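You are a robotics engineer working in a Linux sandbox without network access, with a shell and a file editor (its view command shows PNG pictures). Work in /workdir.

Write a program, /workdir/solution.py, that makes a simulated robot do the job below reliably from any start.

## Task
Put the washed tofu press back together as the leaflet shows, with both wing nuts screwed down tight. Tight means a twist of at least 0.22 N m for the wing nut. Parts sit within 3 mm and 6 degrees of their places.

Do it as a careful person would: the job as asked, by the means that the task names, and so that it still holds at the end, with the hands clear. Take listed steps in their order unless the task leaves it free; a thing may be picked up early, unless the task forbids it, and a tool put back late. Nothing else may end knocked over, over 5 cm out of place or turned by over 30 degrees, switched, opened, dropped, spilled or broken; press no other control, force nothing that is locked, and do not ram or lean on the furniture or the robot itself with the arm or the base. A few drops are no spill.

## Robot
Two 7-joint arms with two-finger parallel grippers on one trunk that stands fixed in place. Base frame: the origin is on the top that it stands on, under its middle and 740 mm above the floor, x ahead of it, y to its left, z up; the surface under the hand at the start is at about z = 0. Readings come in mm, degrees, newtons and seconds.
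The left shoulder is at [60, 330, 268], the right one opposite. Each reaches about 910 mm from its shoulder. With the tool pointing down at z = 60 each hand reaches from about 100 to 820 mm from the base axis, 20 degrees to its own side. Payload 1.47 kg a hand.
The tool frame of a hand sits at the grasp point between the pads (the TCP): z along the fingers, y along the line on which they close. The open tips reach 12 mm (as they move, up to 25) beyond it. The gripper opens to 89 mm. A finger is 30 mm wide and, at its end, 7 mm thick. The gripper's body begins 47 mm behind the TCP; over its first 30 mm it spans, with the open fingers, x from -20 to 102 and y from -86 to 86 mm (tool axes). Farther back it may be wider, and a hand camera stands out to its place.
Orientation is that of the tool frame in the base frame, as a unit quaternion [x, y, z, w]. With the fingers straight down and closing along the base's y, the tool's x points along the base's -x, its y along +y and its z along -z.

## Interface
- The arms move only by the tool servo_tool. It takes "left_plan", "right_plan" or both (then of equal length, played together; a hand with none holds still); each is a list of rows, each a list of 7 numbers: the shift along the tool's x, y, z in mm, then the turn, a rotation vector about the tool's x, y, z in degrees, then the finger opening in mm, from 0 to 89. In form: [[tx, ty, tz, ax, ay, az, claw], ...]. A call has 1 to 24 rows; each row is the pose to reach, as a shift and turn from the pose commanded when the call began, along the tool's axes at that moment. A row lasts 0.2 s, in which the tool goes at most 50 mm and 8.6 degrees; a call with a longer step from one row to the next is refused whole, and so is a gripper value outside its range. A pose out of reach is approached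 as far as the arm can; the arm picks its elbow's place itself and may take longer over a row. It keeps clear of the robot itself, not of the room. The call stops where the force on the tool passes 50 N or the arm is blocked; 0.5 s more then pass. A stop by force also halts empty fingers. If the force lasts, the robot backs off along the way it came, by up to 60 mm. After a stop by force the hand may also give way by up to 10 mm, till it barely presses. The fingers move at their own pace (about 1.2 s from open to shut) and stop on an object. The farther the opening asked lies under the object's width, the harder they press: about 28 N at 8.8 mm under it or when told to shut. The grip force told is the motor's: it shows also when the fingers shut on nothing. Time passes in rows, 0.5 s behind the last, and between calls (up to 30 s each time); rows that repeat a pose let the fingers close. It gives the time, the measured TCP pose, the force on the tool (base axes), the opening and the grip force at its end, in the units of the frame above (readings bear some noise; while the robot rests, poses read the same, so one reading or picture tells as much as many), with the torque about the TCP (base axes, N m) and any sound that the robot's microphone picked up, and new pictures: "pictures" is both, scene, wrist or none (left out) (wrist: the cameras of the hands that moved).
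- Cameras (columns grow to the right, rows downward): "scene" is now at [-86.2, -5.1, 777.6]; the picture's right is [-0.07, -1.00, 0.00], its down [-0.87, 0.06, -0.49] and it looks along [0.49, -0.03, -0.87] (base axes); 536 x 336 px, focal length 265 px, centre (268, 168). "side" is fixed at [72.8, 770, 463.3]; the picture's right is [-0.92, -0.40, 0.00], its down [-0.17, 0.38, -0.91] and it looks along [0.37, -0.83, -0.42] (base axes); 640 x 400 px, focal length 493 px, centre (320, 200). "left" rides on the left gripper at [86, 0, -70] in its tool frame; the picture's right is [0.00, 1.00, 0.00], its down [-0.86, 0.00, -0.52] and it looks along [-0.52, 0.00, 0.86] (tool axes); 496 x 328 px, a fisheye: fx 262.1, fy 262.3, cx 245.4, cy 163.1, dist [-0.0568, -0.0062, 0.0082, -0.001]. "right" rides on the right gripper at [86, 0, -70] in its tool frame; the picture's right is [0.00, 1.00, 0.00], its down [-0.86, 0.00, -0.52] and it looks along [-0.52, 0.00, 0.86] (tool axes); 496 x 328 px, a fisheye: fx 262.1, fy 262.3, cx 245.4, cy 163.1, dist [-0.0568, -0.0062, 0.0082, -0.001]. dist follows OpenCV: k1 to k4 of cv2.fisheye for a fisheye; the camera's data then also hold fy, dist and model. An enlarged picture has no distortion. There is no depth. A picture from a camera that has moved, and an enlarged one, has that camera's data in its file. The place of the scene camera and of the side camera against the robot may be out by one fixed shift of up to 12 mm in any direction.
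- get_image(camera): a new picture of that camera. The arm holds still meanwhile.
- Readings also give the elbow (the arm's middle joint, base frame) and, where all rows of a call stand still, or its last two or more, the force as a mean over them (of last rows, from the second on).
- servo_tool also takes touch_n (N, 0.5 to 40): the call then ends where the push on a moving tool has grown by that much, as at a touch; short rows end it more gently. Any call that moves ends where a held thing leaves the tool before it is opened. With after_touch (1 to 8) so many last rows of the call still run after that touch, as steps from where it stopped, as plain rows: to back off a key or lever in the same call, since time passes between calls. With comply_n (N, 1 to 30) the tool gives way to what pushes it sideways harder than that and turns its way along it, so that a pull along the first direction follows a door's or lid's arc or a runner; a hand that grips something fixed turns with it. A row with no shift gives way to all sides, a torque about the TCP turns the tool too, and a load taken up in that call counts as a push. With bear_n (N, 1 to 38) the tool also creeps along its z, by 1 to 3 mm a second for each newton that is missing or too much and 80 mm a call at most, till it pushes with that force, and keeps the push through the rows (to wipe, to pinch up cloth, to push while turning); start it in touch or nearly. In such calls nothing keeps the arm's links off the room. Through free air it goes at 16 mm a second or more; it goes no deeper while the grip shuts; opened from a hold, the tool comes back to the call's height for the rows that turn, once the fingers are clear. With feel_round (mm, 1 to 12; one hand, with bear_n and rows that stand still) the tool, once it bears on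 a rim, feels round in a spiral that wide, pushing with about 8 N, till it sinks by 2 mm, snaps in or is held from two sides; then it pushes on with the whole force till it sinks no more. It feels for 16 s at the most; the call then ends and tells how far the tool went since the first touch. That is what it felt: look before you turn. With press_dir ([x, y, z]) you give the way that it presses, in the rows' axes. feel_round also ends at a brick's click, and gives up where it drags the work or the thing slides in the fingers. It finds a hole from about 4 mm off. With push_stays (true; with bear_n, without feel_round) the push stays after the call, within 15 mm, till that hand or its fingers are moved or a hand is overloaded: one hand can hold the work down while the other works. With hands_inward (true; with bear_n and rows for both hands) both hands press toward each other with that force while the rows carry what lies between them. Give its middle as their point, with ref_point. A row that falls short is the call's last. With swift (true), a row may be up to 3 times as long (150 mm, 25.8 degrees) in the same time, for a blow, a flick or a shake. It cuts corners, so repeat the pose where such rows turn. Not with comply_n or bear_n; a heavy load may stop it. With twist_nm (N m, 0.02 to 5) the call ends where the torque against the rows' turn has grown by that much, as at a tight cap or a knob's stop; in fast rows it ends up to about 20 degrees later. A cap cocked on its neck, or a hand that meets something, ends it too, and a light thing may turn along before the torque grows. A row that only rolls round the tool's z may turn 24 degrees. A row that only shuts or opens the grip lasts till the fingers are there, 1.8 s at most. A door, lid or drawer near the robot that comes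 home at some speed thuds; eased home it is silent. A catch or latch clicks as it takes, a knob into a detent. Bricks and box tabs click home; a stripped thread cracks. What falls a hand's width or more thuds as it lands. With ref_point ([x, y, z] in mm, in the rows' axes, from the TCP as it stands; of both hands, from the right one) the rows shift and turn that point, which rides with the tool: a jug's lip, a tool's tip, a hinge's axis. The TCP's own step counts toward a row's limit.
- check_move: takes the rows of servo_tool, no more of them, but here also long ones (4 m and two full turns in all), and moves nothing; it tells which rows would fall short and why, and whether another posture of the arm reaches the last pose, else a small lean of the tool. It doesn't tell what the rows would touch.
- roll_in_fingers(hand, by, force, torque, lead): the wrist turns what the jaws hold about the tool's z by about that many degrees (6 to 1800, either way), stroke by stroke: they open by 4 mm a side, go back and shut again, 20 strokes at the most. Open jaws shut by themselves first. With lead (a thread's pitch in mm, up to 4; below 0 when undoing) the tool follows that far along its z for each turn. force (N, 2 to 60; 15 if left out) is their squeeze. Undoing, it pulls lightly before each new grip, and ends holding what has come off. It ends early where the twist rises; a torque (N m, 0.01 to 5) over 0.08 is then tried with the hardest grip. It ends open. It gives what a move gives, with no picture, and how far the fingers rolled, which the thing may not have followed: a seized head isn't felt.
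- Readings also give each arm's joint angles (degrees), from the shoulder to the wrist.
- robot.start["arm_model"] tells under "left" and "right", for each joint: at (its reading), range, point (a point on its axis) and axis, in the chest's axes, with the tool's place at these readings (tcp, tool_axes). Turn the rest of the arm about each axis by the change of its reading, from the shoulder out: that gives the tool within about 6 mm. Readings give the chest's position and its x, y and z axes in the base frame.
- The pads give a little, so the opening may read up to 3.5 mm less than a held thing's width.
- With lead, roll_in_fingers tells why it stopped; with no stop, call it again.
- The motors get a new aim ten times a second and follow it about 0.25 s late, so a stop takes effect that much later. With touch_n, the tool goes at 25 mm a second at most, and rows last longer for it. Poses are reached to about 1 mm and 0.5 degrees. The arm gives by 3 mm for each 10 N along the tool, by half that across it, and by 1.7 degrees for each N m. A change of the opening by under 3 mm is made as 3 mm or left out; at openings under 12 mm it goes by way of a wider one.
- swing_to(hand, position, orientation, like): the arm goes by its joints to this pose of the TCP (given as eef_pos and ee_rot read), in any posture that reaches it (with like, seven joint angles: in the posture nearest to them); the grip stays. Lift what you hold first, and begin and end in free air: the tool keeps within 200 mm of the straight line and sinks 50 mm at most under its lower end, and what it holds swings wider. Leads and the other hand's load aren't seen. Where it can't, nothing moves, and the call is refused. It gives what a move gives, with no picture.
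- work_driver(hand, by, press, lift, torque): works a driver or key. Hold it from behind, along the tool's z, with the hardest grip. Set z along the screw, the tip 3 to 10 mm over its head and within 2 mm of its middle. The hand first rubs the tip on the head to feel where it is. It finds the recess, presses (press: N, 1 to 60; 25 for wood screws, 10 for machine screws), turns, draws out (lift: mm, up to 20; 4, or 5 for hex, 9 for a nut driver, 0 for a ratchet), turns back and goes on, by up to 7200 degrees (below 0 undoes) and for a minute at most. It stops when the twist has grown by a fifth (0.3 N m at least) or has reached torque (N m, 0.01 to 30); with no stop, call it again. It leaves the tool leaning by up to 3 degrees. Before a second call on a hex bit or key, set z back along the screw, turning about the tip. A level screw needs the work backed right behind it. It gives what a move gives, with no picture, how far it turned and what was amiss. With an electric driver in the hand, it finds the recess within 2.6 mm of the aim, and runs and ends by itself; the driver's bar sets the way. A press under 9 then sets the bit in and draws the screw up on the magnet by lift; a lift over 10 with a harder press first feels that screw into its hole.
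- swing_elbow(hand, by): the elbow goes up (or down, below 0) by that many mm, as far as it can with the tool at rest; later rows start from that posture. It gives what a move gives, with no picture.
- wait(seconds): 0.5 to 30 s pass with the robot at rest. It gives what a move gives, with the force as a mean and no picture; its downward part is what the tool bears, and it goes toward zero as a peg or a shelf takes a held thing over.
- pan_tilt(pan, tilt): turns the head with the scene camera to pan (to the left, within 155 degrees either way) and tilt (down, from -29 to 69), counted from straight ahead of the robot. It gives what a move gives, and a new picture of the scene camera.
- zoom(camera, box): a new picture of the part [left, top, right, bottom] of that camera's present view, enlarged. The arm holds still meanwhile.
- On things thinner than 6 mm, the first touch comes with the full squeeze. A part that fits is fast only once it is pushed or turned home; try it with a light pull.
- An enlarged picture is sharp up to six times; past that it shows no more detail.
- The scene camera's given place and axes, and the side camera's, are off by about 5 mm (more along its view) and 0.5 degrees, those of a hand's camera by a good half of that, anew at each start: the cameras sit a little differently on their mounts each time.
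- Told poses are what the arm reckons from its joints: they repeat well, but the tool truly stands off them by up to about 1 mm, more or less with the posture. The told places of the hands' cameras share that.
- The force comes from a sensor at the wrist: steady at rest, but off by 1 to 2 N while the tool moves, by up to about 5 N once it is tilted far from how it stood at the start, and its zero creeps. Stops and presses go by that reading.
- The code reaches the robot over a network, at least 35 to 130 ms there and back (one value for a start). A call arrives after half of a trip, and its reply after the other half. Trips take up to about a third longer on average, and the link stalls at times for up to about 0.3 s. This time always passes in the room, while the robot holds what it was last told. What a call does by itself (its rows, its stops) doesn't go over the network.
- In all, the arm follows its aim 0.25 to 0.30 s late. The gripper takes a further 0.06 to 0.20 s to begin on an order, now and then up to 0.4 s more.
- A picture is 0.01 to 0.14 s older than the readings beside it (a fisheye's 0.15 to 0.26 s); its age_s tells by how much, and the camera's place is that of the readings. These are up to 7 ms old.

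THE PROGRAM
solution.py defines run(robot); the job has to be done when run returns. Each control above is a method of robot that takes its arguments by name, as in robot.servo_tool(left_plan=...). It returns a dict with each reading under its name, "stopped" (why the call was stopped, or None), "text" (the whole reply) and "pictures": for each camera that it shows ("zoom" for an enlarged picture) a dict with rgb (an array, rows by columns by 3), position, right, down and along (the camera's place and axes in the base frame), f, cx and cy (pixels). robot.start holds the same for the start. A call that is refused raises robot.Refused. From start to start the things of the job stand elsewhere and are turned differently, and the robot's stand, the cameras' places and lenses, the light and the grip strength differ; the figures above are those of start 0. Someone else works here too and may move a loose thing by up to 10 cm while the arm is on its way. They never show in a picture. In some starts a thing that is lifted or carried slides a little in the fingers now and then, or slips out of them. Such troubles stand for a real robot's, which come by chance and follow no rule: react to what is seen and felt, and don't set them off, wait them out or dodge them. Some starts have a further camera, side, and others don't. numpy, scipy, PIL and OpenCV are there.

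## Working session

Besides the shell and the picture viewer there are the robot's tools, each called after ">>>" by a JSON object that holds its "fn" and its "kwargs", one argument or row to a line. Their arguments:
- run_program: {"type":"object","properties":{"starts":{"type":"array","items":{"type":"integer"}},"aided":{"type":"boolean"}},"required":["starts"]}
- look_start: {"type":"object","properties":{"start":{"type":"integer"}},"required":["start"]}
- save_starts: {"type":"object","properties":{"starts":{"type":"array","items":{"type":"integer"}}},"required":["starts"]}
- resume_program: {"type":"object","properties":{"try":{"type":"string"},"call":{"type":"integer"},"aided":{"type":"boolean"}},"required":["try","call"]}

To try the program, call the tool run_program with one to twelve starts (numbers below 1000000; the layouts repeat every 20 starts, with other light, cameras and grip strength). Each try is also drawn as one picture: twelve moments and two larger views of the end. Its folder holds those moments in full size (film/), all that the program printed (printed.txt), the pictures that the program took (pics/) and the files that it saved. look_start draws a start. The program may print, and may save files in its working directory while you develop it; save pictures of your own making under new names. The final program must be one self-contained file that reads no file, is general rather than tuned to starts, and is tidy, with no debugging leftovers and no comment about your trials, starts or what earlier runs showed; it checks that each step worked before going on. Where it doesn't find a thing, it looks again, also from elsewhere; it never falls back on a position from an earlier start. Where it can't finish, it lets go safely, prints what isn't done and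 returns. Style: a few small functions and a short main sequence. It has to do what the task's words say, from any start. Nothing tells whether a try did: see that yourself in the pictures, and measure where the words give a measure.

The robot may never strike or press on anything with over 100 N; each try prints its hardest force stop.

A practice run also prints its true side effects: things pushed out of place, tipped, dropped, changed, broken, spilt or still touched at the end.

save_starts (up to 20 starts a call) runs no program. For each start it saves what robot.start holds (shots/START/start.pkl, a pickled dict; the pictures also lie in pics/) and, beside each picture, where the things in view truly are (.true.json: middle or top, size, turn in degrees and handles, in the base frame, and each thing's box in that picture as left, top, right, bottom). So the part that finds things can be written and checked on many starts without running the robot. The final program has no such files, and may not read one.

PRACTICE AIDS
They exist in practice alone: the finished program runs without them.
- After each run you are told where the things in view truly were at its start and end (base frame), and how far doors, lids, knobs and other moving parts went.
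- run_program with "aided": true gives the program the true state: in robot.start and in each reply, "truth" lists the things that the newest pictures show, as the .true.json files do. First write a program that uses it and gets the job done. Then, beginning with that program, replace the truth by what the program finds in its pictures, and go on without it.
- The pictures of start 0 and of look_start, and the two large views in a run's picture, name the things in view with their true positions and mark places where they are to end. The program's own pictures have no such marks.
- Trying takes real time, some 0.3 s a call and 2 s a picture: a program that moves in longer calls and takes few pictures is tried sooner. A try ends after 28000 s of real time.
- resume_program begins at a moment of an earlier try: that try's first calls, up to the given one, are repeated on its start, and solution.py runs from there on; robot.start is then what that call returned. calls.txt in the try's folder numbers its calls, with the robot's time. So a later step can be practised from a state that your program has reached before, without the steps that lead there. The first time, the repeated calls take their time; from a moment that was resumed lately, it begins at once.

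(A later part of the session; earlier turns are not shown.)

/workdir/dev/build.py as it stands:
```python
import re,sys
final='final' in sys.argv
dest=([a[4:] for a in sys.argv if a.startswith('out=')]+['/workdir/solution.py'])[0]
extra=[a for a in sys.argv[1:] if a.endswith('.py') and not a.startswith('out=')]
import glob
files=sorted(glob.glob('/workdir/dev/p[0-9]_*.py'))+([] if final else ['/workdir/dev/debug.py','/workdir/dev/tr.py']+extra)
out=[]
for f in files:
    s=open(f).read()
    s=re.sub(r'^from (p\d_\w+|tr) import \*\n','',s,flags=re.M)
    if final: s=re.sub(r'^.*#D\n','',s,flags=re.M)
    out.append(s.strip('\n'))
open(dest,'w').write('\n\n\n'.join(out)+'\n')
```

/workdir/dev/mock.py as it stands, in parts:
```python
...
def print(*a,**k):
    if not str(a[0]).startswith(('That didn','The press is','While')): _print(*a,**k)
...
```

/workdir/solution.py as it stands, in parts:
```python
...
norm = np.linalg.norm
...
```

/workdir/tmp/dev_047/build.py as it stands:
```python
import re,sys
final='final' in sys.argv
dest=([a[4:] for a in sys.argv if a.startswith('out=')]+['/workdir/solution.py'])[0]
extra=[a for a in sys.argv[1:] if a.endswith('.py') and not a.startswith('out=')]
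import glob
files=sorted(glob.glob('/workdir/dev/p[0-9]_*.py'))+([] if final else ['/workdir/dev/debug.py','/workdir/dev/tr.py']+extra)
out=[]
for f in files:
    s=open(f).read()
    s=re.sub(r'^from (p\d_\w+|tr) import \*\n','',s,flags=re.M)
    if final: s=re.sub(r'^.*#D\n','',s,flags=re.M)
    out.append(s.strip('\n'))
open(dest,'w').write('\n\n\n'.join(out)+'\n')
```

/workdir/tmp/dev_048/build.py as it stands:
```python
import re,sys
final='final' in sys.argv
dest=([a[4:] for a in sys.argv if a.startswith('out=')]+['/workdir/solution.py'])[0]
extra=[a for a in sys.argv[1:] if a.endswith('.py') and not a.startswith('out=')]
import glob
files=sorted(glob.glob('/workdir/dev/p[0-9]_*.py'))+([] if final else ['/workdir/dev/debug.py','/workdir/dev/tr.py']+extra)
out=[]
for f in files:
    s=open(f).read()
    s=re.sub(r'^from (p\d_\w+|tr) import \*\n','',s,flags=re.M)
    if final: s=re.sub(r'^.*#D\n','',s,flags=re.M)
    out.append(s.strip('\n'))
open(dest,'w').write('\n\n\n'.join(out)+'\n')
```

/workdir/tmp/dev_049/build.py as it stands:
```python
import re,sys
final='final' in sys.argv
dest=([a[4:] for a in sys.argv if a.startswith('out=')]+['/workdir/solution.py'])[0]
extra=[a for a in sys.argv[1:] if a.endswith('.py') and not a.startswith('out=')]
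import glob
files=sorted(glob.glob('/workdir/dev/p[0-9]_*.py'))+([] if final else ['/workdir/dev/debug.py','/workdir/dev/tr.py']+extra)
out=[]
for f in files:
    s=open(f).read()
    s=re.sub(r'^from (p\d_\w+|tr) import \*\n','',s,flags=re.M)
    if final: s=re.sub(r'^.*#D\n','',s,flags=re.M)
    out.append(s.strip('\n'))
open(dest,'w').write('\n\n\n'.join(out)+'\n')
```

```bash
cd /workdir; cp solution.py tmp/before.py; (cd dev; python3 build.py final); cmp solution.py tmp/before.py && echo same; grep -nE "note\(|dump\(|save\(|#D|open\(|truth" solution.py; python3 -m py_compile solution.py && echo compiled; awk 'length>130' solution.py | wc -l; cp solution.py tmp/final_049.py; rm -rf tmp/dev_049; cp -r dev tmp/dev_049; cat tmp/chk047.py; ls runs | tail -5; df -h /workdir | tail -1
```

```text
same
compiled
0
import numpy as np
# base, floor, long, short, long, short, lid, bar, nut, nut : x y z yaw
R={103:"301 61 68 -79;301 61 30 -79;337 67 49 -79;315 -14 52 11;265 53 49 -79;286 135 52 11;301 61 69 101;301 61 110 -79;281 163 129 0;321 -42 129 0",
104:"244 121 68 -3;245 121 30 177;247 158 49 177;320 117 52 -93;243 84 49 177;169 125 52 -93;245 121 69 -3;244 122 110 -3;348 116 129 0;141 126 129 0",
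106:"277 53 68 156;278 52 30 -24;292 86 49 -24;347 21 52 66;262 18 49 156;208 83 52 -114;278 53 69 -24;278 53 110 -24;372 10 129 0;182 95 129 0",
107:"352 -56 68 -1;353 -56 30 -1;352 -93 49 179;428 -57 52 -91;353 -19 49 179;277 -54 52 89;353 -55 69 179;353 -56 110 179;456 -57 129 0;248 -55 129 0",
108:"267 31 68 160;267 32 30 160;279 66 49 -19;339 6 52 -110;255 -4 49 160;195 56 52 -110;268 32 69 161;268 32 110 160;170 66 129 0;365 -4 129 0",
109:"262 11 68 93;262 11 30 -87;299 12 49 93;266 -65 52 3;225 9 49 -87;258 86 52 3;262 11 69 93;262 11 110 -87;257 115 129 0;267 -93 129 0",
110:"307 67 68 -119;307 67 30 -119;340 50 49 61;270 1 52 151;275 85 49 -119;344 134 52 -29;307 66 69 61;308 68 110 -119;357 158 129 0;257 -24 129 0",
111:"340 33 68 -97;341 33 30 83;377 28 49 -97;330 -43 52 -7;303 37 49 -98;350 108 52 -7;340 33 69 82;341 33 110 82;354 136 129 0;327 -70 129 0",
112:"388 -38 68 -87;389 -38 30 -87;351 -40 49 -87;391 -114 52 3;425 -37 49 -87;384 38 52 3;388 -38 69 -87;389 -37 110 -87;383 66 129 0;393 -142 129 0",
113:"372 -41 68 -135;372 -41 30 -134;399 -67 49 -135;319 -95 52 -44;346 -15 49 -135;426 13 52 136;373 -40 69 -135;373 -41 110 45;445 33 129 0;299 -115 129 0",
114:"303 3 68 -171;303 3 30 -171;309 -33 49 -171;228 -9 52 99;297 40 49 -171;378 15 52 -81;303 3 69 -171;303 3 110 9;406 20 129 0;200 -13 129 0",
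115:"343 110 68 -161;344 110 30 -161;332 145 49 -161;271 86 52 109;355 75 49 -161;415 134 52 -71;344 110 69 -161;343 109 110 -161;245 76 129 0;442 143 129 0"}
S={103:(300,59,-79),104:(246,120,-3),106:(277,52,156),107:(359,-56,-1),108:(270,38,165),109:(256,57,104),110:(308,66,-119),111:(345,61,-98),112:(388,-44,-87),113:(373,-41,-134),114:(305,1,-170),115:(345,108,-161)}
want=np.array([(0,0,30,0),(0,37,49,0),(76,0,51.5,90),(0,37,49,0),(76,0,51.5,90),(0,0,69,0),(0,0,110,0),(104,0,129,0),(104,0,129,0)])
for s,t in R.items():
    a=np.array([p.split() for p in t.split(';')],float); b=a[0]; c,n=np.cos(np.radians(b[3])),np.sin(np.radians(b[3]))
    d=a[1:,:2]-b[:2]; loc=np.c_[np.abs(d@[c,n]),np.abs(d@[-n,c]),a[1:,2]]
    e=np.linalg.norm(loc-want[:,:3],axis=1); y=np.abs((a[1:8,3]-b[3]-want[:7,3]+90)%180-90)
    print(s,'worst %.1f mm %.0f deg'%(e.max(),y.max()),'| base moved %.0f mm %.0f deg'%(np.hypot(*(b[:2]-S[s][:2])),b[3]-S[s][2]))
047_start114
047_start115
048_start101
048_start106
048_start111
/dev/vda        252G   18G   64G  22% /
```

>>> {"fn": "run_program", "kwargs": {
  "starts": [116,117,118,119,120,121,122,123,124,125,126,131]
}}

```text
start 116: the program ran to its end; ended at 1402 s after 1048 calls; force stops 0; side effects: none; picture: runs/049_start116/film.png
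truly, at the start (base frame, mm): tofu press base middle [325.0, -53.0, 68.0], turned 164.0 degrees; slotted floor middle [240.0, 199.0, 17.0], turned 31.0 degrees; long side wall middle [378.0, 297.0, 38.0], turned -89.0 degrees; short end wall middle [280.0, -286.0, 36.0], turned 3.0 degrees; long side wall middle [458.0, 299.0, 38.0], turned -89.0 degrees; short end wall middle [283.0, -351.0, 36.0], turned 3.0 degrees; pressing lid middle [392.0, -430.0, 41.0], turned -87.0 degrees; cross bar middle [541.0, -412.0, 8.0], turned -87.0 degrees; wing nut middle [90.0, 237.0, 9.0], turned -118.0 degrees; wing nut middle [243.0, -474.0, 17.0], turned 97.0 degrees; first tofu press board middle [363.0, 297.0, 9.0], turned -89.0 degrees; tofu press leaflet middle [632.0, -5.0, 133.0], turned -89.0 degrees; second tofu press board middle [350.0, -377.0, 9.0], turned -87.0 degrees
truly, at the end (base frame, mm): tofu press base middle [325.0, -52.0, 68.0], turned 165.0 degrees; slotted floor middle [325.0, -53.0, 30.0], turned -15.0 degrees; long side wall middle [335.0, -17.0, 49.0], turned -15.0 degrees; short end wall middle [398.0, -72.0, 52.0], turned 74.0 degrees; long side wall middle [315.0, -88.0, 49.0], turned 165.0 degrees; short end wall middle [251.0, -32.0, 52.0], turned 74.0 degrees; pressing lid middle [325.0, -52.0, 69.0], turned -16.0 degrees; cross bar middle [326.0, -52.0, 110.0], turned -15.0 degrees; wing nut middle [425.0, -80.0, 129.0], turned 127.0 degrees; wing nut middle [225.0, -25.0, 129.0], turned -24.0 degrees
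That didn't work: the wing nut slipped out.
That didn't work: the wing nut slipped out.
The press is together and both wing nuts are tight.

start 117: the program ran to its end; ended at 1535 s after 1249 calls; force stops 0; side effects: none; picture: runs/049_start117/film.png
truly, at the start (base frame, mm): tofu press base middle [285.0, -41.0, 68.0], turned -138.0 degrees; slotted floor middle [277.0, 310.0, 22.0], turned -91.0 degrees; long side wall middle [376.0, 268.0, 38.0], turned -91.0 degrees; short end wall middle [300.0, -264.0, 36.0], turned -5.0 degrees; long side wall middle [456.0, 266.0, 38.0], turned -91.0 degrees; short end wall middle [295.0, -329.0, 36.0], turned -5.0 degrees; pressing lid middle [385.0, -456.0, 41.0], turned -83.0 degrees; cross bar middle [468.0, -374.0, 24.0], turned -95.0 degrees; wing nut middle [225.0, 372.0, 17.0], turned 94.0 degrees; wing nut middle [266.0, -418.0, 17.0], turned -49.0 degrees; first tofu press board middle [361.0, 268.0, 9.0], turned -91.0 degrees; tofu press leaflet middle [631.0, -23.0, 133.0], turned -91.0 degrees; second tofu press board middle [357.0, -364.0, 9.0], turned -95.0 degrees
truly, at the end (base frame, mm): tofu press base middle [283.0, -42.0, 68.0], turned -140.0 degrees; slotted floor middle [283.0, -42.0, 30.0], turned -140.0 degrees; long side wall middle [307.0, -70.0, 49.0], turned -139.0 degrees; short end wall middle [225.0, -91.0, 52.0], turned -49.0 degrees; long side wall middle [259.0, -14.0, 49.0], turned -139.0 degrees; short end wall middle [340.0, 8.0, 52.0], turned 131.0 degrees; pressing lid middle [283.0, -42.0, 69.0], turned -140.0 degrees; cross bar middle [283.0, -42.0, 110.0], turned -139.0 degrees; wing nut middle [203.0, -110.0, 129.0], turned 137.0 degrees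; wing nut middle [362.0, 25.0, 129.0], turned -32.0 degrees
The press is together and both wing nuts are tight.

start 118: the program ran to its end; ended at 1579 s after 1207 calls; force stops 0; side effects: none; picture: runs/049_start118/film.png
truly, at the start (base frame, mm): tofu press base middle [297.0, -31.0, 68.0], turned -18.0 degrees; slotted floor middle [259.0, 275.0, 22.0], turned -83.0 degrees; long side wall middle [363.0, 248.0, 38.0], turned -83.0 degrees; short end wall middle [283.0, -237.0, 36.0], turned 6.0 degrees; long side wall middle [443.0, 258.0, 38.0], turned -83.0 degrees; short end wall middle [290.0, -302.0, 36.0], turned 6.0 degrees; pressing lid middle [404.0, -375.0, 41.0], turned -84.0 degrees; cross bar middle [484.0, -435.0, 19.0], turned -90.0 degrees; wing nut middle [177.0, 219.0, 9.0], turned 135.0 degrees; wing nut middle [304.0, -378.0, 17.0], turned -64.0 degrees; first tofu press board middle [348.0, 246.0, 9.0], turned -83.0 degrees; tofu press leaflet middle [631.0, -62.0, 133.0], turned -90.0 degrees; second tofu press board middle [358.0, -325.0, 9.0], turned -84.0 degrees
truly, at the end (base frame, mm): tofu press base middle [302.0, -28.0, 68.0], turned -28.0 degrees; slotted floor middle [303.0, -28.0, 30.0], turned -28.0 degrees; long side wall middle [319.0, 5.0, 49.0], turned 152.0 degrees; short end wall middle [369.0, -64.0, 52.0], turned 62.0 degrees; long side wall middle [284.0, -60.0, 49.0], turned -28.0 degrees; short end wall middle [235.0, 8.0, 52.0], turned -118.0 degrees; pressing lid middle [303.0, -28.0, 69.0], turned -28.0 degrees; cross bar middle [303.0, -27.0, 110.0], turned -28.0 degrees; wing nut middle [210.0, 21.0, 129.0], turned 166.0 degrees; wing nut middle [394.0, -77.0, 129.0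], turned 121.0 degrees
That didn't work: the base has been moved.
That didn't work: the long wall has left its seat.
The press is together and both wing nuts are tight.

start 119: the program ran to its end; ended at 1330 s after 1011 calls; force stops 0; side effects: none; picture: runs/049_start119/film.png
truly, at the start (base frame, mm): tofu press base middle [270.0, 72.0, 68.0], turned 171.0 degrees; slotted floor middle [184.0, 454.0, 15.0], turned 6.0 degrees; long side wall middle [371.0, 390.0, 38.0], turned -80.0 degrees; short end wall middle [291.0, -105.0, 36.0], turned 2.0 degrees; long side wall middle [450.0, 403.0, 38.0], turned -80.0 degrees; short end wall middle [293.0, -170.0, 36.0], turned 2.0 degrees; pressing lid middle [386.0, -310.0, 41.0], turned 66.0 degrees; cross bar middle [471.0, -193.0, 24.0], turned -88.0 degrees; wing nut middle [220.0, 373.0, 17.0], turned 24.0 degrees; wing nut middle [240.0, -298.0, 17.0], turned 146.0 degrees; tofu press leaflet middle [635.0, 60.0, 133.0], turned -90.0 degrees; first tofu press board middle [357.0, 387.0, 9.0], turned -80.0 degrees; second tofu press board middle [359.0, -197.0, 9.0], turned -88.0 degrees
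truly, at the end (base frame, mm): tofu press base middle [270.0, 72.0, 68.0], turned 171.0 degrees; slotted floor middle [269.0, 72.0, 30.0], turned -8.0 degrees; long side wall middle [275.0, 109.0, 49.0], turned -9.0 degrees; short end wall middle [344.0, 61.0, 52.0], turned -99.0 degrees; long side wall middle [264.0, 35.0, 49.0], turned 171.0 degrees; short end wall middle [194.0, 84.0, 52.0], turned 82.0 degrees; pressing lid middle [269.0, 71.0, 69.0], turned 171.0 degrees; cross bar middle [270.0, 73.0, 110.0], turned -9.0 degrees; wing nut middle [372.0, 56.0, 129.0], turned 51.0 degrees; wing nut middle [167.0, 88.0, 129.0], turned -29.0 degrees
The press is together and both wing nuts are tight.

start 120: the program ran to its end; ended at 1556 s after 1124 calls; force stops 0; side effects: none; picture: runs/049_start120/film.png
truly, at the start (base frame, mm): tofu press base middle [351.0, -34.0, 68.0], turned 34.0 degrees; slotted floor middle [187.0, 252.0, 11.0], turned 85.0 degrees; long side wall middle [363.0, 275.0, 38.0], turned -92.0 degrees; short end wall middle [292.0, -261.0, 36.0], turned 0.0 degrees; long side wall middle [443.0, 272.0, 38.0], turned -92.0 degrees; short end wall middle [292.0, -326.0, 36.0], turned 0.0 degrees; pressing lid middle [382.0, -452.0, 41.0], turned -103.0 degrees; cross bar middle [484.0, -462.0, 20.0], turned 77.0 degrees; wing nut middle [172.0, 116.0, 9.0], turned 171.0 degrees; wing nut middle [246.0, -458.0, 17.0], turned 178.0 degrees; first tofu press board middle [348.0, 276.0, 9.0], turned -92.0 degrees; tofu press leaflet middle [622.0, -40.0, 133.0], turned -90.0 degrees; second tofu press board middle [357.0, -357.0, 9.0], turned -90.0 degrees
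truly, at the end (base frame, mm): tofu press base middle [351.0, -34.0, 68.0], turned 34.0 degrees; slotted floor middle [352.0, -34.0, 30.0], turned -146.0 degrees; long side wall middle [372.0, -65.0, 49.0], turned -146.0 degrees; short end wall middle [288.0, -76.0, 52.0], turned -56.0 degrees; long side wall middle [331.0, -3.0, 49.0], turned -146.0 degrees; short end wall middle [415.0, 9.0, 52.0], turned 124.0 degrees; pressing lid middle [352.0, -33.0, 69.0], turned -146.0 degrees; cross bar middle [351.0, -35.0, 110.0], turned 34.0 degrees; wing nut middle [265.0, -92.0, 129.0], turned 106.0 degrees; wing nut middle [437.0, 24.0, 129.0], turned -6.0 degrees
The press is together and both wing nuts are tight.

start 121: the program ran to its end; ended at 1882 s after 1387 calls; force stops 0; side effects: none; picture: runs/049_start121/film.png
truly, at the start (base frame, mm): tofu press base middle [289.0, 123.0, 68.0], turned -8.0 degrees; slotted floor middle [197.0, 496.0, 14.0], turned 169.0 degrees; long side wall middle [371.0, 396.0, 38.0], turned -96.0 degrees; short end wall middle [256.0, -146.0, 36.0], turned 10.0 degrees; long side wall middle [451.0, 388.0, 38.0], turned -96.0 degrees; short end wall middle [267.0, -210.0, 36.0], turned 10.0 degrees; pressing lid middle [353.0, -338.0, 41.0], turned -68.0 degrees; cross bar middle [407.0, -102.0, 20.0], turned 130.0 degrees; wing nut middle [200.0, 403.0, 9.0], turned -27.0 degrees; wing nut middle [264.0, -361.0, 17.0], turned 5.0 degrees; tofu press leaflet middle [630.0, 45.0, 133.0], turned -90.0 degrees; first tofu press board middle [357.0, 398.0, 9.0], turned -96.0 degrees; second tofu press board middle [336.0, -228.0, 9.0], turned -80.0 degrees
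truly, at the end (base frame, mm): tofu press base middle [288.0, 122.0, 68.0], turned -9.0 degrees; slotted floor middle [288.0, 122.0, 30.0], turned 171.0 degrees; long side wall middle [294.0, 158.0, 49.0], turned 171.0 degrees; short end wall middle [364.0, 110.0, 52.0], turned 81.0 degrees; long side wall middle [283.0, 85.0, 49.0], turned 171.0 degrees; short end wall middle [213.0, 133.0, 52.0], turned -99.0 degrees; pressing lid middle [288.0, 122.0, 69.0], turned -9.0 degrees; cross bar middle [288.0, 122.0, 110.0], turned 171.0 degrees; wing nut middle [186.0, 137.0, 129.0], turned 80.0 degrees; wing nut middle [391.0, 106.0, 129.0], turned 80.0 degrees
That didn't work: the long wall slipped out.
That didn't work: the wing nut slipped out.
That didn't work: the wing nut slipped out.
That didn't work: the wing nut slipped out.
The press is together and both wing nuts are tight.

start 122: the program ran to its end; ended at 1333 s after 1004 calls; force stops 0; side effects: none; picture: runs/049_start122/film.png
truly, at the start (base frame, mm): tofu press base middle [297.0, -13.0, 68.0], turned 158.0 degrees; slotted floor middle [246.0, 369.0, 19.0], turned -98.0 degrees; long side wall middle [338.0, 267.0, 38.0], turned -87.0 degrees; short end wall middle [220.0, -220.0, 36.0], turned 13.0 degrees; long side wall middle [418.0, 271.0, 38.0], turned -87.0 degrees; short end wall middle [234.0, -284.0, 36.0], turned 13.0 degrees; pressing lid middle [342.0, -368.0, 41.0], turned 113.0 degrees; cross bar middle [413.0, -274.0, 24.0], turned -77.0 degrees; wing nut middle [57.0, 227.0, 9.0], turned -156.0 degrees; wing nut middle [226.0, -350.0, 17.0], turned -30.0 degrees; tofu press leaflet middle [585.0, 10.0, 133.0], turned -90.0 degrees; first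 tofu press board middle [323.0, 266.0, 9.0], turned -87.0 degrees; second tofu press board middle [304.0, -298.0, 9.0], turned -77.0 degrees
truly, at the end (base frame, mm): tofu press base middle [293.0, -12.0, 68.0], turned 156.0 degrees; slotted floor middle [293.0, -12.0, 30.0], turned 157.0 degrees; long side wall middle [308.0, 22.0, 49.0], turned -24.0 degrees; short end wall middle [362.0, -43.0, 52.0], turned 66.0 degrees; long side wall middle [278.0, -46.0, 49.0], turned -24.0 degrees; short end wall middle [223.0, 18.0, 52.0], turned 66.0 degrees; pressing lid middle [294.0, -13.0, 69.0], turned 156.0 degrees; cross bar middle [294.0, -12.0, 110.0], turned -24.0 degrees; wing nut middle [198.0, 29.0, 129.0], turned -17.0 degrees; wing nut middle [388.0, -54.0, 129.0], turned -52.0 degrees
The press is together and both wing nuts are tight.

start 123: the program ran to its end; ended at 1373 s after 1046 calls; force stops 0; side effects: none; picture: runs/049_start123/film.png
truly, at the start (base frame, mm): tofu press base middle [300.0, 59.0, 68.0], turned -79.0 degrees; slotted floor middle [263.0, 462.0, 22.0], turned -112.0 degrees; long side wall middle [378.0, 391.0, 38.0], turned -90.0 degrees; short end wall middle [239.0, -184.0, 36.0], turned 10.0 degrees; long side wall middle [458.0, 392.0, 38.0], turned -90.0 degrees; short end wall middle [251.0, -248.0, 36.0], turned 10.0 degrees; pressing lid middle [370.0, -313.0, 41.0], turned -80.0 degrees; cross bar middle [430.0, -246.0, 24.0], turned -80.0 degrees; wing nut middle [254.0, 324.0, 17.0], turned -38.0 degrees; wing nut middle [262.0, -322.0, 17.0], turned 121.0 degrees; tofu press leaflet middle [631.0, 51.0, 133.0], turned -90.0 degrees; first tofu press board middle [363.0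, 391.0, 9.0], turned -90.0 degrees; second tofu press board middle [320.0, -266.0, 9.0], turned -80.0 degrees
truly, at the end (base frame, mm): tofu press base middle [299.0, 60.0, 68.0], turned -79.0 degrees; slotted floor middle [300.0, 60.0, 30.0], turned -79.0 degrees; long side wall middle [335.0, 67.0, 49.0], turned -79.0 degrees; short end wall middle [314.0, -15.0, 52.0], turned 11.0 degrees; long side wall middle [263.0, 53.0, 49.0], turned -79.0 degrees; short end wall middle [285.0, 135.0, 52.0], turned 11.0 degrees; pressing lid middle [300.0, 60.0, 69.0], turned -79.0 degrees; cross bar middle [300.0, 60.0, 110.0], turned -79.0 degrees; wing nut middle [279.0, 162.0, 129.0], turned -120.0 degrees; wing nut middle [319.0, -42.0, 129.0], turned -159.0 degrees
The press is together and both wing nuts are tight.

start 124: the program ran to its end; ended at 1259 s after 951 calls; force stops 0; side effects: none; picture: runs/049_start124/film.png
truly, at the start (base frame, mm): tofu press base middle [246.0, 120.0, 68.0], turned -3.0 degrees; slotted floor middle [172.0, 516.0, 17.0], turned -175.0 degrees; long side wall middle [326.0, 417.0, 38.0], turned -89.0 degrees; short end wall middle [213.0, -127.0, 36.0], turned 12.0 degrees; long side wall middle [406.0, 418.0, 38.0], turned -89.0 degrees; short end wall middle [226.0, -191.0, 36.0], turned 12.0 degrees; pressing lid middle [302.0, -236.0, 41.0], turned 20.0 degrees; cross bar middle [405.0, -185.0, 24.0], turned -78.0 degrees; wing nut middle [192.0, 292.0, 17.0], turned 78.0 degrees; wing nut middle [238.0, -325.0, 17.0], turned 58.0 degrees; tofu press leaflet middle [582.0, 116.0, 133.0], turned -92.0 degrees; first tofu press board middle [311.0, 416.0, 9.0], turned -89.0 degrees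; second tofu press board middle [296.0, -207.0, 9.0], turned -78.0 degrees
truly, at the end (base frame, mm): tofu press base middle [246.0, 124.0, 68.0], turned -4.0 degrees; slotted floor middle [245.0, 124.0, 30.0], turned 176.0 degrees; long side wall middle [248.0, 161.0, 49.0], turned 176.0 degrees; short end wall middle [322.0, 119.0, 52.0], turned -94.0 degrees; long side wall middle [243.0, 87.0, 49.0], turned 176.0 degrees; short end wall middle [170.0, 129.0, 52.0], turned -94.0 degrees; pressing lid middle [247.0, 124.0, 69.0], turned -4.0 degrees; cross bar middle [246.0, 124.0, 110.0], turned -4.0 degrees; wing nut middle [350.0, 117.0, 129.0], turned 54.0 degrees; wing nut middle [142.0, 131.0, 129.0], turned 39.0 degrees
The press is together and both wing nuts are tight.

start 125: the program ran to its end; ended at 1698 s after 1218 calls; force stops 0; side effects: none; picture: runs/049_start125/film.png
truly, at the start (base frame, mm): tofu press base middle [269.0, 76.0, 68.0], turned 173.0 degrees; slotted floor middle [269.0, 491.0, 16.0], turned -91.0 degrees; long side wall middle [385.0, 360.0, 38.0], turned -87.0 degrees; short end wall middle [240.0, -192.0, 36.0], turned 13.0 degrees; long side wall middle [465.0, 365.0, 38.0], turned -87.0 degrees; short end wall middle [254.0, -256.0, 36.0], turned 13.0 degrees; pressing lid middle [378.0, -352.0, 41.0], turned 90.0 degrees; cross bar middle [434.0, -245.0, 24.0], turned -77.0 degrees; wing nut middle [79.0, 231.0, 9.0], turned -3.0 degrees; wing nut middle [248.0, -336.0, 17.0], turned -172.0 degrees; first tofu press board middle [370.0, 359.0, 9.0], turned -87.0 degrees; tofu press leaflet middle [634.0, 30.0, 133.0], turned -90.0 degrees; second tofu press board middle [325.0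, -270.0, 9.0], turned -77.0 degrees
truly, at the end (base frame, mm): tofu press base middle [264.0, 81.0, 68.0], turned 175.0 degrees; slotted floor middle [264.0, 82.0, 30.0], turned 174.0 degrees; long side wall middle [268.0, 118.0, 49.0], turned 175.0 degrees; short end wall middle [340.0, 75.0, 52.0], turned 85.0 degrees; long side wall middle [261.0, 45.0, 49.0], turned 175.0 degrees; short end wall middle [189.0, 89.0, 52.0], turned -95.0 degrees; pressing lid middle [264.0, 82.0, 69.0], turned 175.0 degrees; cross bar middle [264.0, 82.0, 110.0], turned -5.0 degrees; wing nut middle [368.0, 72.0, 129.0], turned -155.0 degrees; wing nut middle [160.0, 90.0, 129.0], turned 153.0 degrees
That didn't work: the slotted floor doesn't sit in its place.
That didn't work: the short wall slipped out.
That didn't work: the short wall slipped out.
The press is together and both wing nuts are tight.

start 126: the program ran to its end; ended at 1428 s after 1051 calls; force stops 0; side effects: none; picture: runs/049_start126/film.png
truly, at the start (base frame, mm): tofu press base middle [277.0, 52.0, 68.0], turned 156.0 degrees; slotted floor middle [223.0, 389.0, 17.0], turned 43.0 degrees; long side wall middle [368.0, 348.0, 38.0], turned -93.0 degrees; short end wall middle [281.0, -126.0, 36.0], turned -3.0 degrees; long side wall middle [448.0, 343.0, 38.0], turned -93.0 degrees; short end wall middle [277.0, -191.0, 36.0], turned -3.0 degrees; pressing lid middle [353.0, -346.0, 41.0], turned -101.0 degrees; cross bar middle [452.0, -232.0, 24.0], turned -93.0 degrees; wing nut middle [174.0, 276.0, 9.0], turned -161.0 degrees; wing nut middle [241.0, -335.0, 17.0], turned -145.0 degrees; tofu press leaflet middle [623.0, 61.0, 133.0], turned -90.0 degrees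; second tofu press board middle [340.0, -225.0, 9.0], turned -93.0 degrees; first tofu press board middle [353.0, 349.0, 9.0], turned -93.0 degrees
truly, at the end (base frame, mm): tofu press base middle [277.0, 53.0, 68.0], turned 156.0 degrees; slotted floor middle [277.0, 52.0, 30.0], turned -24.0 degrees; long side wall middle [293.0, 86.0, 49.0], turned -24.0 degrees; short end wall middle [347.0, 22.0, 52.0], turned 66.0 degrees; long side wall middle [262.0, 19.0, 49.0], turned 156.0 degrees; short end wall middle [208.0, 84.0, 52.0], turned -115.0 degrees; pressing lid middle [277.0, 53.0, 69.0], turned -24.0 degrees; cross bar middle [277.0, 52.0, 110.0], turned -25.0 degrees; wing nut middle [372.0, 10.0, 129.0], turned 45.0 degrees; wing nut middle [182.0, 95.0, 129.0], turned -15.0 degrees
The press is together and both wing nuts are tight.

start 131: the program ran to its end; ended at 1401 s after 1102 calls; force stops 0; side effects: none; picture: runs/049_start131/film.png
truly, at the start (base frame, mm): tofu press base middle [345.0, 61.0, 68.0], turned -98.0 degrees; slotted floor middle [219.0, 465.0, 17.0], turned -163.0 degrees; long side wall middle [371.0, 395.0, 38.0], turned -89.0 degrees; short end wall middle [295.0, -140.0, 36.0], turned 0.0 degrees; long side wall middle [451.0, 397.0, 38.0], turned -89.0 degrees; short end wall middle [295.0, -205.0, 36.0], turned 0.0 degrees; pressing lid middle [416.0, -338.0, 41.0], turned -38.0 degrees; cross bar middle [474.0, -137.0, 21.0], turned 99.0 degrees; wing nut middle [201.0, 331.0, 8.0], turned -120.0 degrees; wing nut middle [283.0, -359.0, 17.0], turned 124.0 degrees; tofu press leaflet middle [635.0, 60.0, 133.0], turned -90.0 degrees; first tofu press board middle [356.0,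 395.0, 9.0], turned -89.0 degrees; second tofu press board middle [360.0, -235.0, 9.0], turned -90.0 degrees
truly, at the end (base frame, mm): tofu press base middle [344.0, 61.0, 68.0], turned -98.0 degrees; slotted floor middle [345.0, 61.0, 30.0], turned 82.0 degrees; long side wall middle [381.0, 56.0, 49.0], turned -98.0 degrees; short end wall middle [334.0, -14.0, 52.0], turned -8.0 degrees; long side wall middle [308.0, 66.0, 49.0], turned -98.0 degrees; short end wall middle [355.0, 136.0, 52.0], turned -8.0 degrees; pressing lid middle [345.0, 61.0, 69.0], turned 82.0 degrees; cross bar middle [345.0, 61.0, 110.0], turned 82.0 degrees; wing nut middle [358.0, 164.0, 129.0], turned 43.0 degrees; wing nut middle [330.0, -42.0, 129.0], turned 87.0 degrees
The press is together and both wing nuts are tight.
```

```bash
cd /workdir; cat > tmp/chk049.py <<'E'
import numpy as np
R={116:"325 -52 68 165;325 -53 30 -15;335 -17 49 -15;398 -72 52 74;315 -88 49 165;251 -32 52 74;325 -52 69 -16;326 -52 110 -15;425 -80 129 0;225 -25 129 0",
117:"283 -42 68 -140;283 -42 30 -140;307 -70 49 -139;225 -91 52 -49;259 -14 49 -139;340 8 52 131;283 -42 69 -140;283 -42 110 -139;203 -110 129 0;362 25 129 0",
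118:"302 -28 68 -28;303 -28 30 -28;319 5 49 152;369 -64 52 62;284 -60 49 -28;235 8 52 -118;303 -28 69 -28;303 -27 110 -28;210 21 129 0;394 -77 129 0",
119:"270 72 68 171;269 72 30 -8;275 109 49 -9;344 61 52 -99;264 35 49 171;194 84 52 82;269 71 69 171;270 73 110 -9;372 56 129 0;167 88 129 0",
120:"351 -34 68 34;352 -34 30 -146;372 -65 49 -146;288 -76 52 -56;331 -3 49 -146;415 9 52 124;352 -33 69 -146;351 -35 110 34;265 -92 129 0;437 24 129 0",
121:"288 122 68 -9;288 122 30 171;294 158 49 171;364 110 52 81;283 85 49 171;213 133 52 -99;288 122 69 -9;288 122 110 171;186 137 129 0;391 106 129 0",
122:"293 -12 68 156;293 -12 30 157;308 22 49 -24;362 -43 52 66;278 -46 49 -24;223 18 52 66;294 -13 69 156;294 -12 110 -24;198 29 129 0;388 -54 129 0",
123:"299 60 68 -79;300 60 30 -79;335 67 49 -79;314 -15 52 11;263 53 49 -79;285 135 52 11;300 60 69 -79;300 60 110 -79;279 162 129 0;319 -42 129 0",
124:"246 124 68 -4;245 124 30 176;248 161 49 176;322 119 52 -94;243 87 49 176;170 129 52 -94;247 124 69 -4;246 124 110 -4;350 117 129 0;142 131 129 0",
125:"264 81 68 175;264 82 30 174;268 118 49 175;340 75 52 85;261 45 49 175;189 89 52 -95;264 82 69 175;264 82 110 -5;368 72 129 0;160 90 129 0",
126:"277 53 68 156;277 52 30 -24;293 86 49 -24;347 22 52 66;262 19 49 156;208 84 52 -115;277 53 69 -24;277 52 110 -25;372 10 129 0;182 95 129 0",
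131:"344 61 68 -98;345 61 30 82;381 56 49 -98;334 -14 52 -8;308 66 49 -98;355 136 52 -8;345 61 69 82;345 61 110 82;358 164 129 0;330 -42 129 0"}
S={116:(325,-53,164),117:(285,-41,-138),118:(297,-31,-18),119:(270,72,171),120:(351,-34,34),121:(289,123,-8),122:(297,-13,158),123:(300,59,-79),124:(246,120,-3),125:(269,76,173),126:(277,52,156),131:(345,61,-98)}
want=np.array([(0,0,30,0),(0,37,49,0),(76,0,51.5,90),(0,37,49,0),(76,0,51.5,90),(0,0,69,0),(0,0,110,0),(104,0,129,0),(104,0,129,0)])
for s,t in R.items():
    a=np.array([p.split() for p in t.split(';')],float); b=a[0]; c,n=np.cos(np.radians(b[3])),np.sin(np.radians(b[3]))
    d=a[1:,:2]-b[:2]; loc=np.c_[np.abs(d@[c,n]),np.abs(d@[-n,c]),a[1:,2]]
    e=np.linalg.norm(loc-want[:,:3],axis=1); y=np.abs((a[1:8,3]-b[3]-want[:7,3]+90)%180-90)
    print(s,'worst %.1f mm %.0f deg'%(e.max(),y.max()),'| base moved %.0f mm %.0f deg'%(np.hypot(*(b[:2]-S[s][:2])),b[3]-S[s][2]))
E
python3 tmp/chk049.py; cmp solution.py tmp/final_049.py && echo same; ls runs/049_start118; tail -12 runs/049_start118/calls.txt | cut -c1-260; for s in 116 118 121 125; do echo == $s; grep -ciE "thud|crack" runs/049_start$s/calls.txt; done
```

```text
116 worst 1.2 mm 1 deg | base moved 1 mm 1 deg
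117 worst 1.7 mm 1 deg | base moved 2 mm -2 deg
118 worst 1.4 mm 0 deg | base moved 6 mm -10 deg
119 worst 1.5 mm 1 deg | base moved 0 mm 0 deg
120 worst 1.4 mm 0 deg | base moved 0 mm 0 deg
121 worst 1.5 mm 0 deg | base moved 1 mm -1 deg
122 worst 1.4 mm 1 deg | base moved 4 mm -2 deg
123 worst 1.0 mm 0 deg | base moved 1 mm 0 deg
124 worst 1.0 mm 0 deg | base moved 4 mm -1 deg
125 worst 1.6 mm 1 deg | base moved 7 mm 2 deg
126 worst 1.2 mm 1 deg | base moved 1 mm 0 deg
131 worst 1.0 mm 0 deg | base moved 1 mm 0 deg
same
calls.txt
film
film.png
pics
printed.txt
solution.py
1196 1564.6 s servo_tool
1197 1565.8 s servo_tool
1198 1567.0 s servo_tool
1199 1568.2 s servo_tool
1200 1569.4 s servo_tool
1201 1570.6 s servo_tool
1202 1572.2 s servo_tool
1203 1573.2 s wait
1204 1573.3 s zoom
1205 1573.8 s check_move
1206 1575.0 s servo_tool
1207 1579.1 s swing_to
== 116
0
== 118
0
== 121
0
== 125
0
```

View /workdir/runs/049_start118/film.png

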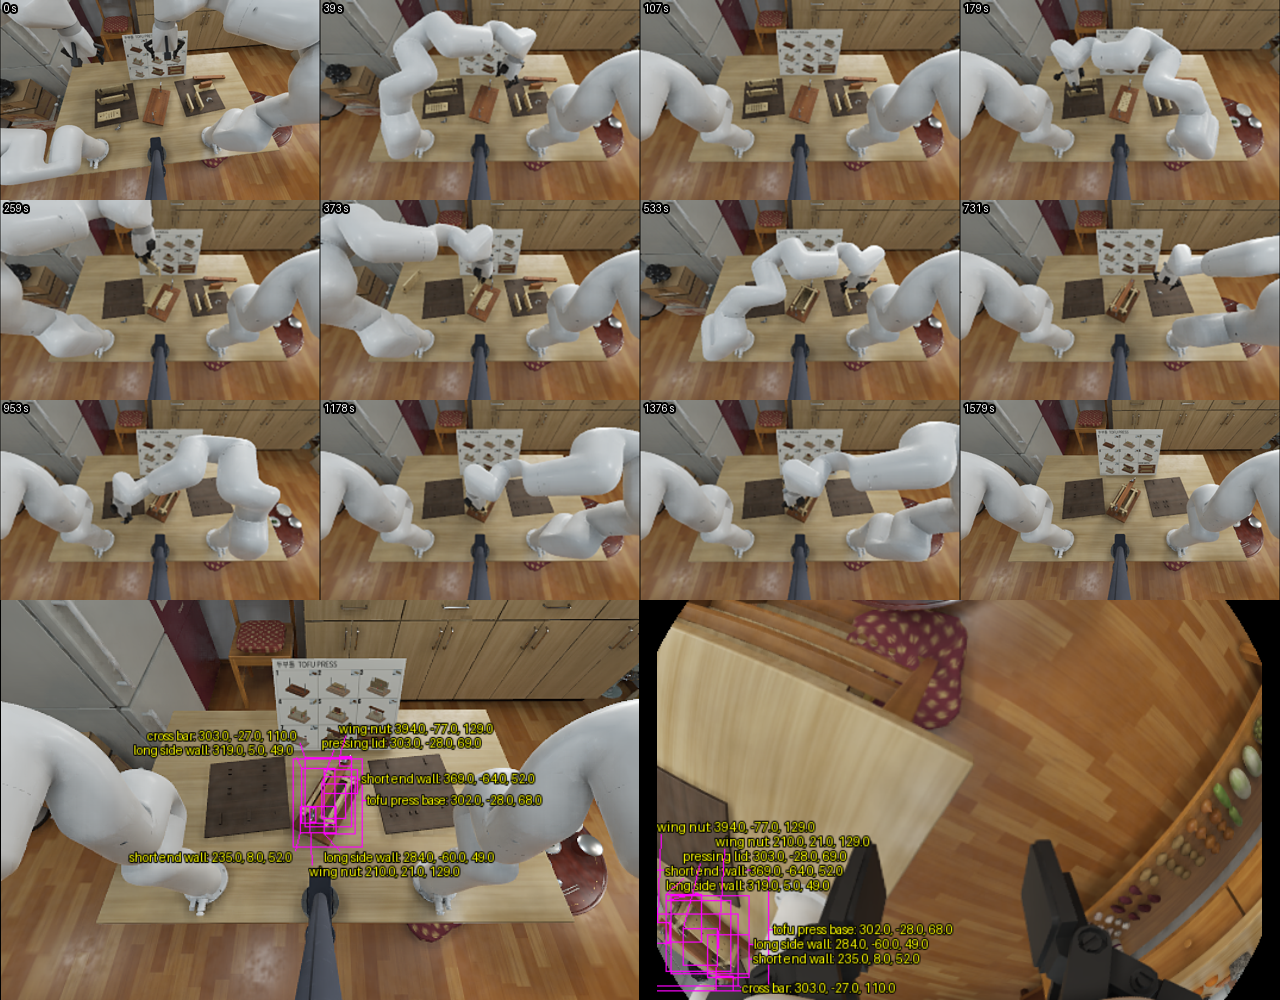

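View /workdir/runs/049_start131/film.png

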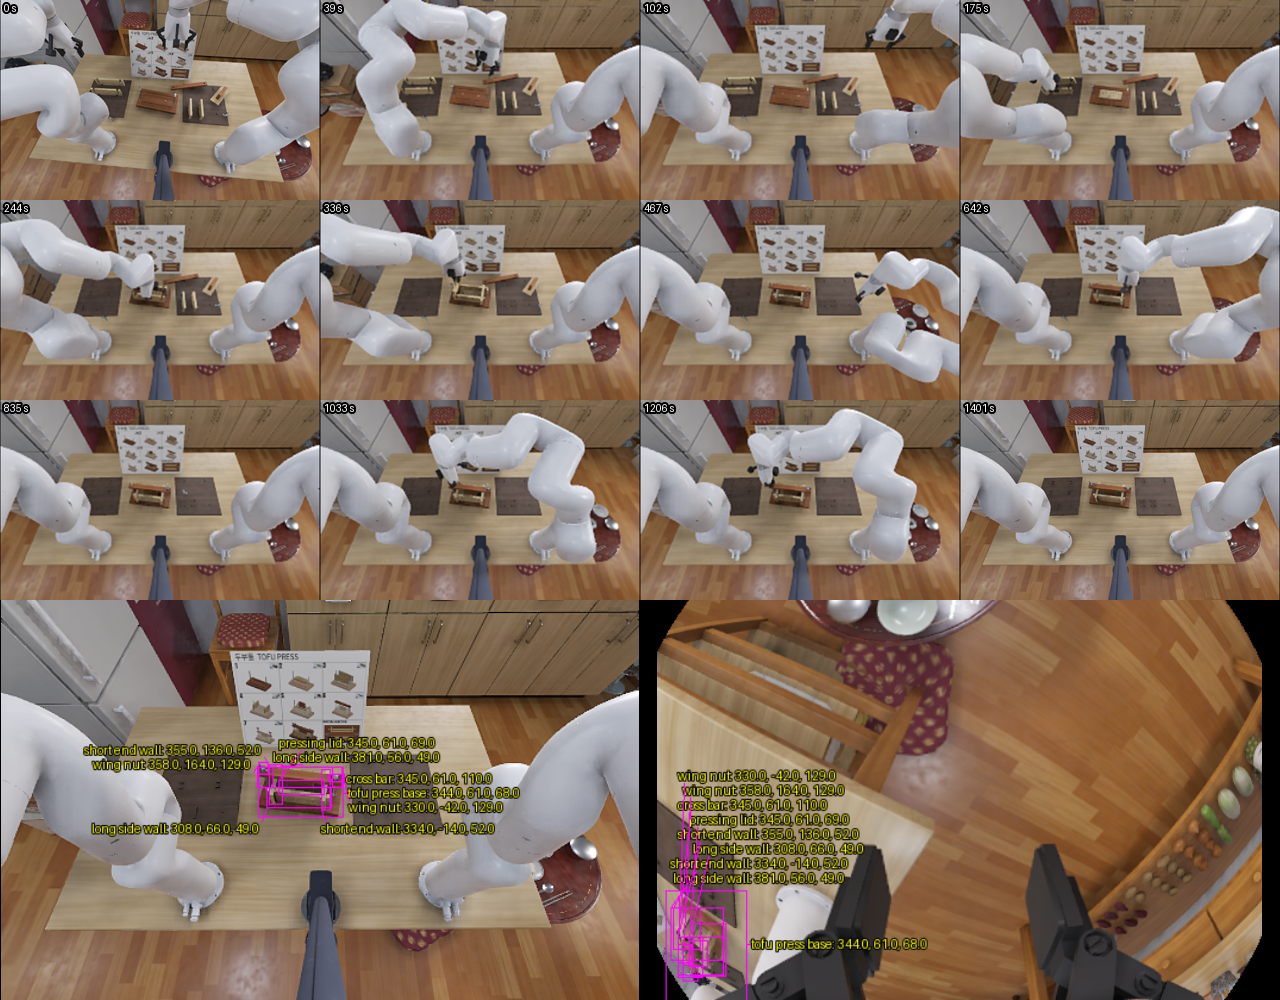

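```bash
cd /workdir/runs/049_start118; awk '$2>170 && $2<300' calls.txt | tr '\n' ';' | sed 's/servo_tool/sv/g; s/check_move/ck/g'; echo; ls pics | grep png | head -90 | tr '\n' ' '; ls film; cat ../../dev/mont.py
```

```text
129 171.2 s sv;130 172.3 s wait;131 172.3 s zoom;132 177.1 s swing_to;133 177.1 s ck;134 178.1 s sv;135 178.2 s ck;136 179.2 s wait;137 179.2 s zoom;138 180.8 s ck;139 181.6 s sv;140 181.7 s ck;141 183.4 s sv;142 186.4 s sv;143 187.8 s sv;144 189.2 s sv;145 191.2 s sv;146 192.2 s sv;147 192.4 s ck;148 193.4 s sv;149 195.6 s swing_to;150 195.7 s ck;151 196.4 s sv;152 197.5 s wait;153 197.6 s zoom;154 198.6 s sv;155 204.0 s sv;156 205.0 s wait;157 205.1 s zoom;158 207.5 s sv;159 208.7 s sv;160 210.1 s sv;161 211.1 s sv;162 212.8 s sv;163 213.9 s wait;164 213.9 s zoom;165 220.0 s swing_to;166 223.1 s swing_to;167 223.1 s ck;168 224.7 s sv;169 224.8 s ck;170 225.8 s wait;171 225.8 s zoom;172 227.4 s ck;173 228.2 s sv;174 228.2 s ck;175 229.8 s sv;176 232.8 s sv;177 234.2 s sv;178 235.6 s sv;179 237.0 s sv;180 238.0 s sv;181 238.2 s ck;182 239.2 s sv;183 242.3 s swing_to;184 242.3 s ck;185 243.3 s sv;186 244.4 s wait;187 244.4 s zoom;188 245.6 s sv;189 247.3 s swing_to;190 247.3 s ck;191 248.1 s sv;192 249.2 s wait;193 249.2 s zoom;194 249.3 s zoom;195 249.3 s zoom;196 249.4 s zoom;197 257.3 s swing_to;198 257.3 s ck;199 258.1 s sv;200 259.2 s wait;201 259.2 s zoom;202 259.3 s zoom;203 259.3 s zoom;204 259.4 s zoom;205 265.9 s swing_to;206 265.9 s ck;207 266.7 s sv;208 267.7 s wait;209 267.8 s zoom;210 268.9 s sv;211 272.3 s ck;212 273.1 s sv;213 275.6 s swing_to;214 275.6 s ck;215 277.5 s sv;216 279.1 s sv;217 280.9 s sv;218 282.1 s sv;219 283.5 s sv;220 283.7 s ck;221 284.5 s sv;222 286.9 s swing_to;223 287.7 s sv;224 292.1 s swing_to;225 292.2 s ck;226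 293.0 s sv;227 294.0 s wait;228 294.1 s zoom;229 295.8 s swing_to;230 295.8 s ck;231 296.6 s sv;232 297.7 s wait;233 297.7 s zoom;234 297.8 s zoom;235 297.8 s zoom;236 297.9 s zoom;
000_left.png 000_right.png 000_scene.png 000_side.png 004_scene.png 005_zoom.png 006_zoom.png 007_zoom.png 008_zoom.png 009_zoom.png 010_zoom.png 011_zoom.png 012_zoom.png 013_zoom.png 014_zoom.png 015_zoom.png 016_zoom.png 022_zoom.png 030_zoom.png 036_zoom.png 044_zoom.png 054_zoom.png 059_zoom.png 065_zoom.png 073_zoom.png 079_zoom.png 080_zoom.png 081_zoom.png 082_zoom.png 089_zoom.png 090_zoom.png 091_zoom.png 092_zoom.png 103_zoom.png 1076_zoom.png 1085_zoom.png 1121_zoom.png 1129_zoom.png 1154_zoom.png 1162_zoom.png 1197_zoom.png 1205_zoom.png 121_zoom.png 1227_zoom.png 1235_zoom.png 1261_zoom.png 126_zoom.png 130_zoom.png 134_zoom.png 139_zoom.png 149_zoom.png 156_zoom.png 173_zoom.png 178_zoom.png 185_zoom.png 193_zoom.png 210_zoom.png 217_zoom.png 218_zoom.png 219_zoom.png 220_zoom.png 226_zoom.png 227_zoom.png 228_zoom.png 229_zoom.png 234_zoom.png 255_zoom.png 260_zoom.png 261_zoom.png 262_zoom.png 263_zoom.png 270_zoom.png 287_zoom.png 294_zoom.png 306_zoom.png 310_zoom.png 314_zoom.png 318_zoom.png 322_zoom.png 332_zoom.png 339_zoom.png 347_zoom.png 364_zoom.png 369_zoom.png 373_zoom.png 377_zoom.png 386_zoom.png 393_zoom.png 401_zoom.png 418_zoom.png 00_0s.png
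01_39s.png
02_107s.png
03_179s.png
04_259s.png
05_373s.png
06_533s.png
07_731s.png
08_953s.png
09_1178s.png
10_1376s.png
11_1579s.png
import sys, cv2, numpy as np
def mont(files, out, cols=2, scale=1.0):
    ims=[cv2.imread(f) if isinstance(f,str) else f for f in files]
    ims=[cv2.resize(i,None,fx=scale,fy=scale,interpolation=cv2.INTER_CUBIC if scale>1 else cv2.INTER_AREA) for i in ims]
    h=max(i.shape[0] for i in ims); w=max(i.shape[1] for i in ims)
    rows=(len(ims)+cols-1)//cols
    M=np.zeros((rows*h,cols*w,3),np.uint8)
    for k,i in enumerate(ims):
        M[(k//cols)*h:(k//cols)*h+i.shape[0],(k%cols)*w:(k%cols)*w+i.shape[1]]=i
    cv2.imwrite(out,M)
if __name__=='__main__':
    mont(sys.argv[4:],sys.argv[1],int(sys.argv[2]),float(sys.argv[3]))
```

```bash
cd /workdir/runs/049_start118/pics; python3 ../../../dev/mont.py /workdir/tmp/m1.png 3 0.85 173_zoom.png 178_zoom.png 185_zoom.png 193_zoom.png 210_zoom.png 234_zoom.png 255_zoom.png ../film/03_179s.png ../film/04_259s.png; ls | grep png | sort -n | sed -n 40,62p | tr '\n' ' '
```

```text
149_zoom.png 156_zoom.png 173_zoom.png 178_zoom.png 185_zoom.png 193_zoom.png 210_zoom.png 217_zoom.png 218_zoom.png 219_zoom.png 220_zoom.png 226_zoom.png 227_zoom.png 228_zoom.png 229_zoom.png 234_zoom.png 255_zoom.png 260_zoom.png 261_zoom.png 262_zoom.png 263_zoom.png 270_zoom.png 287_zoom.png 
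```

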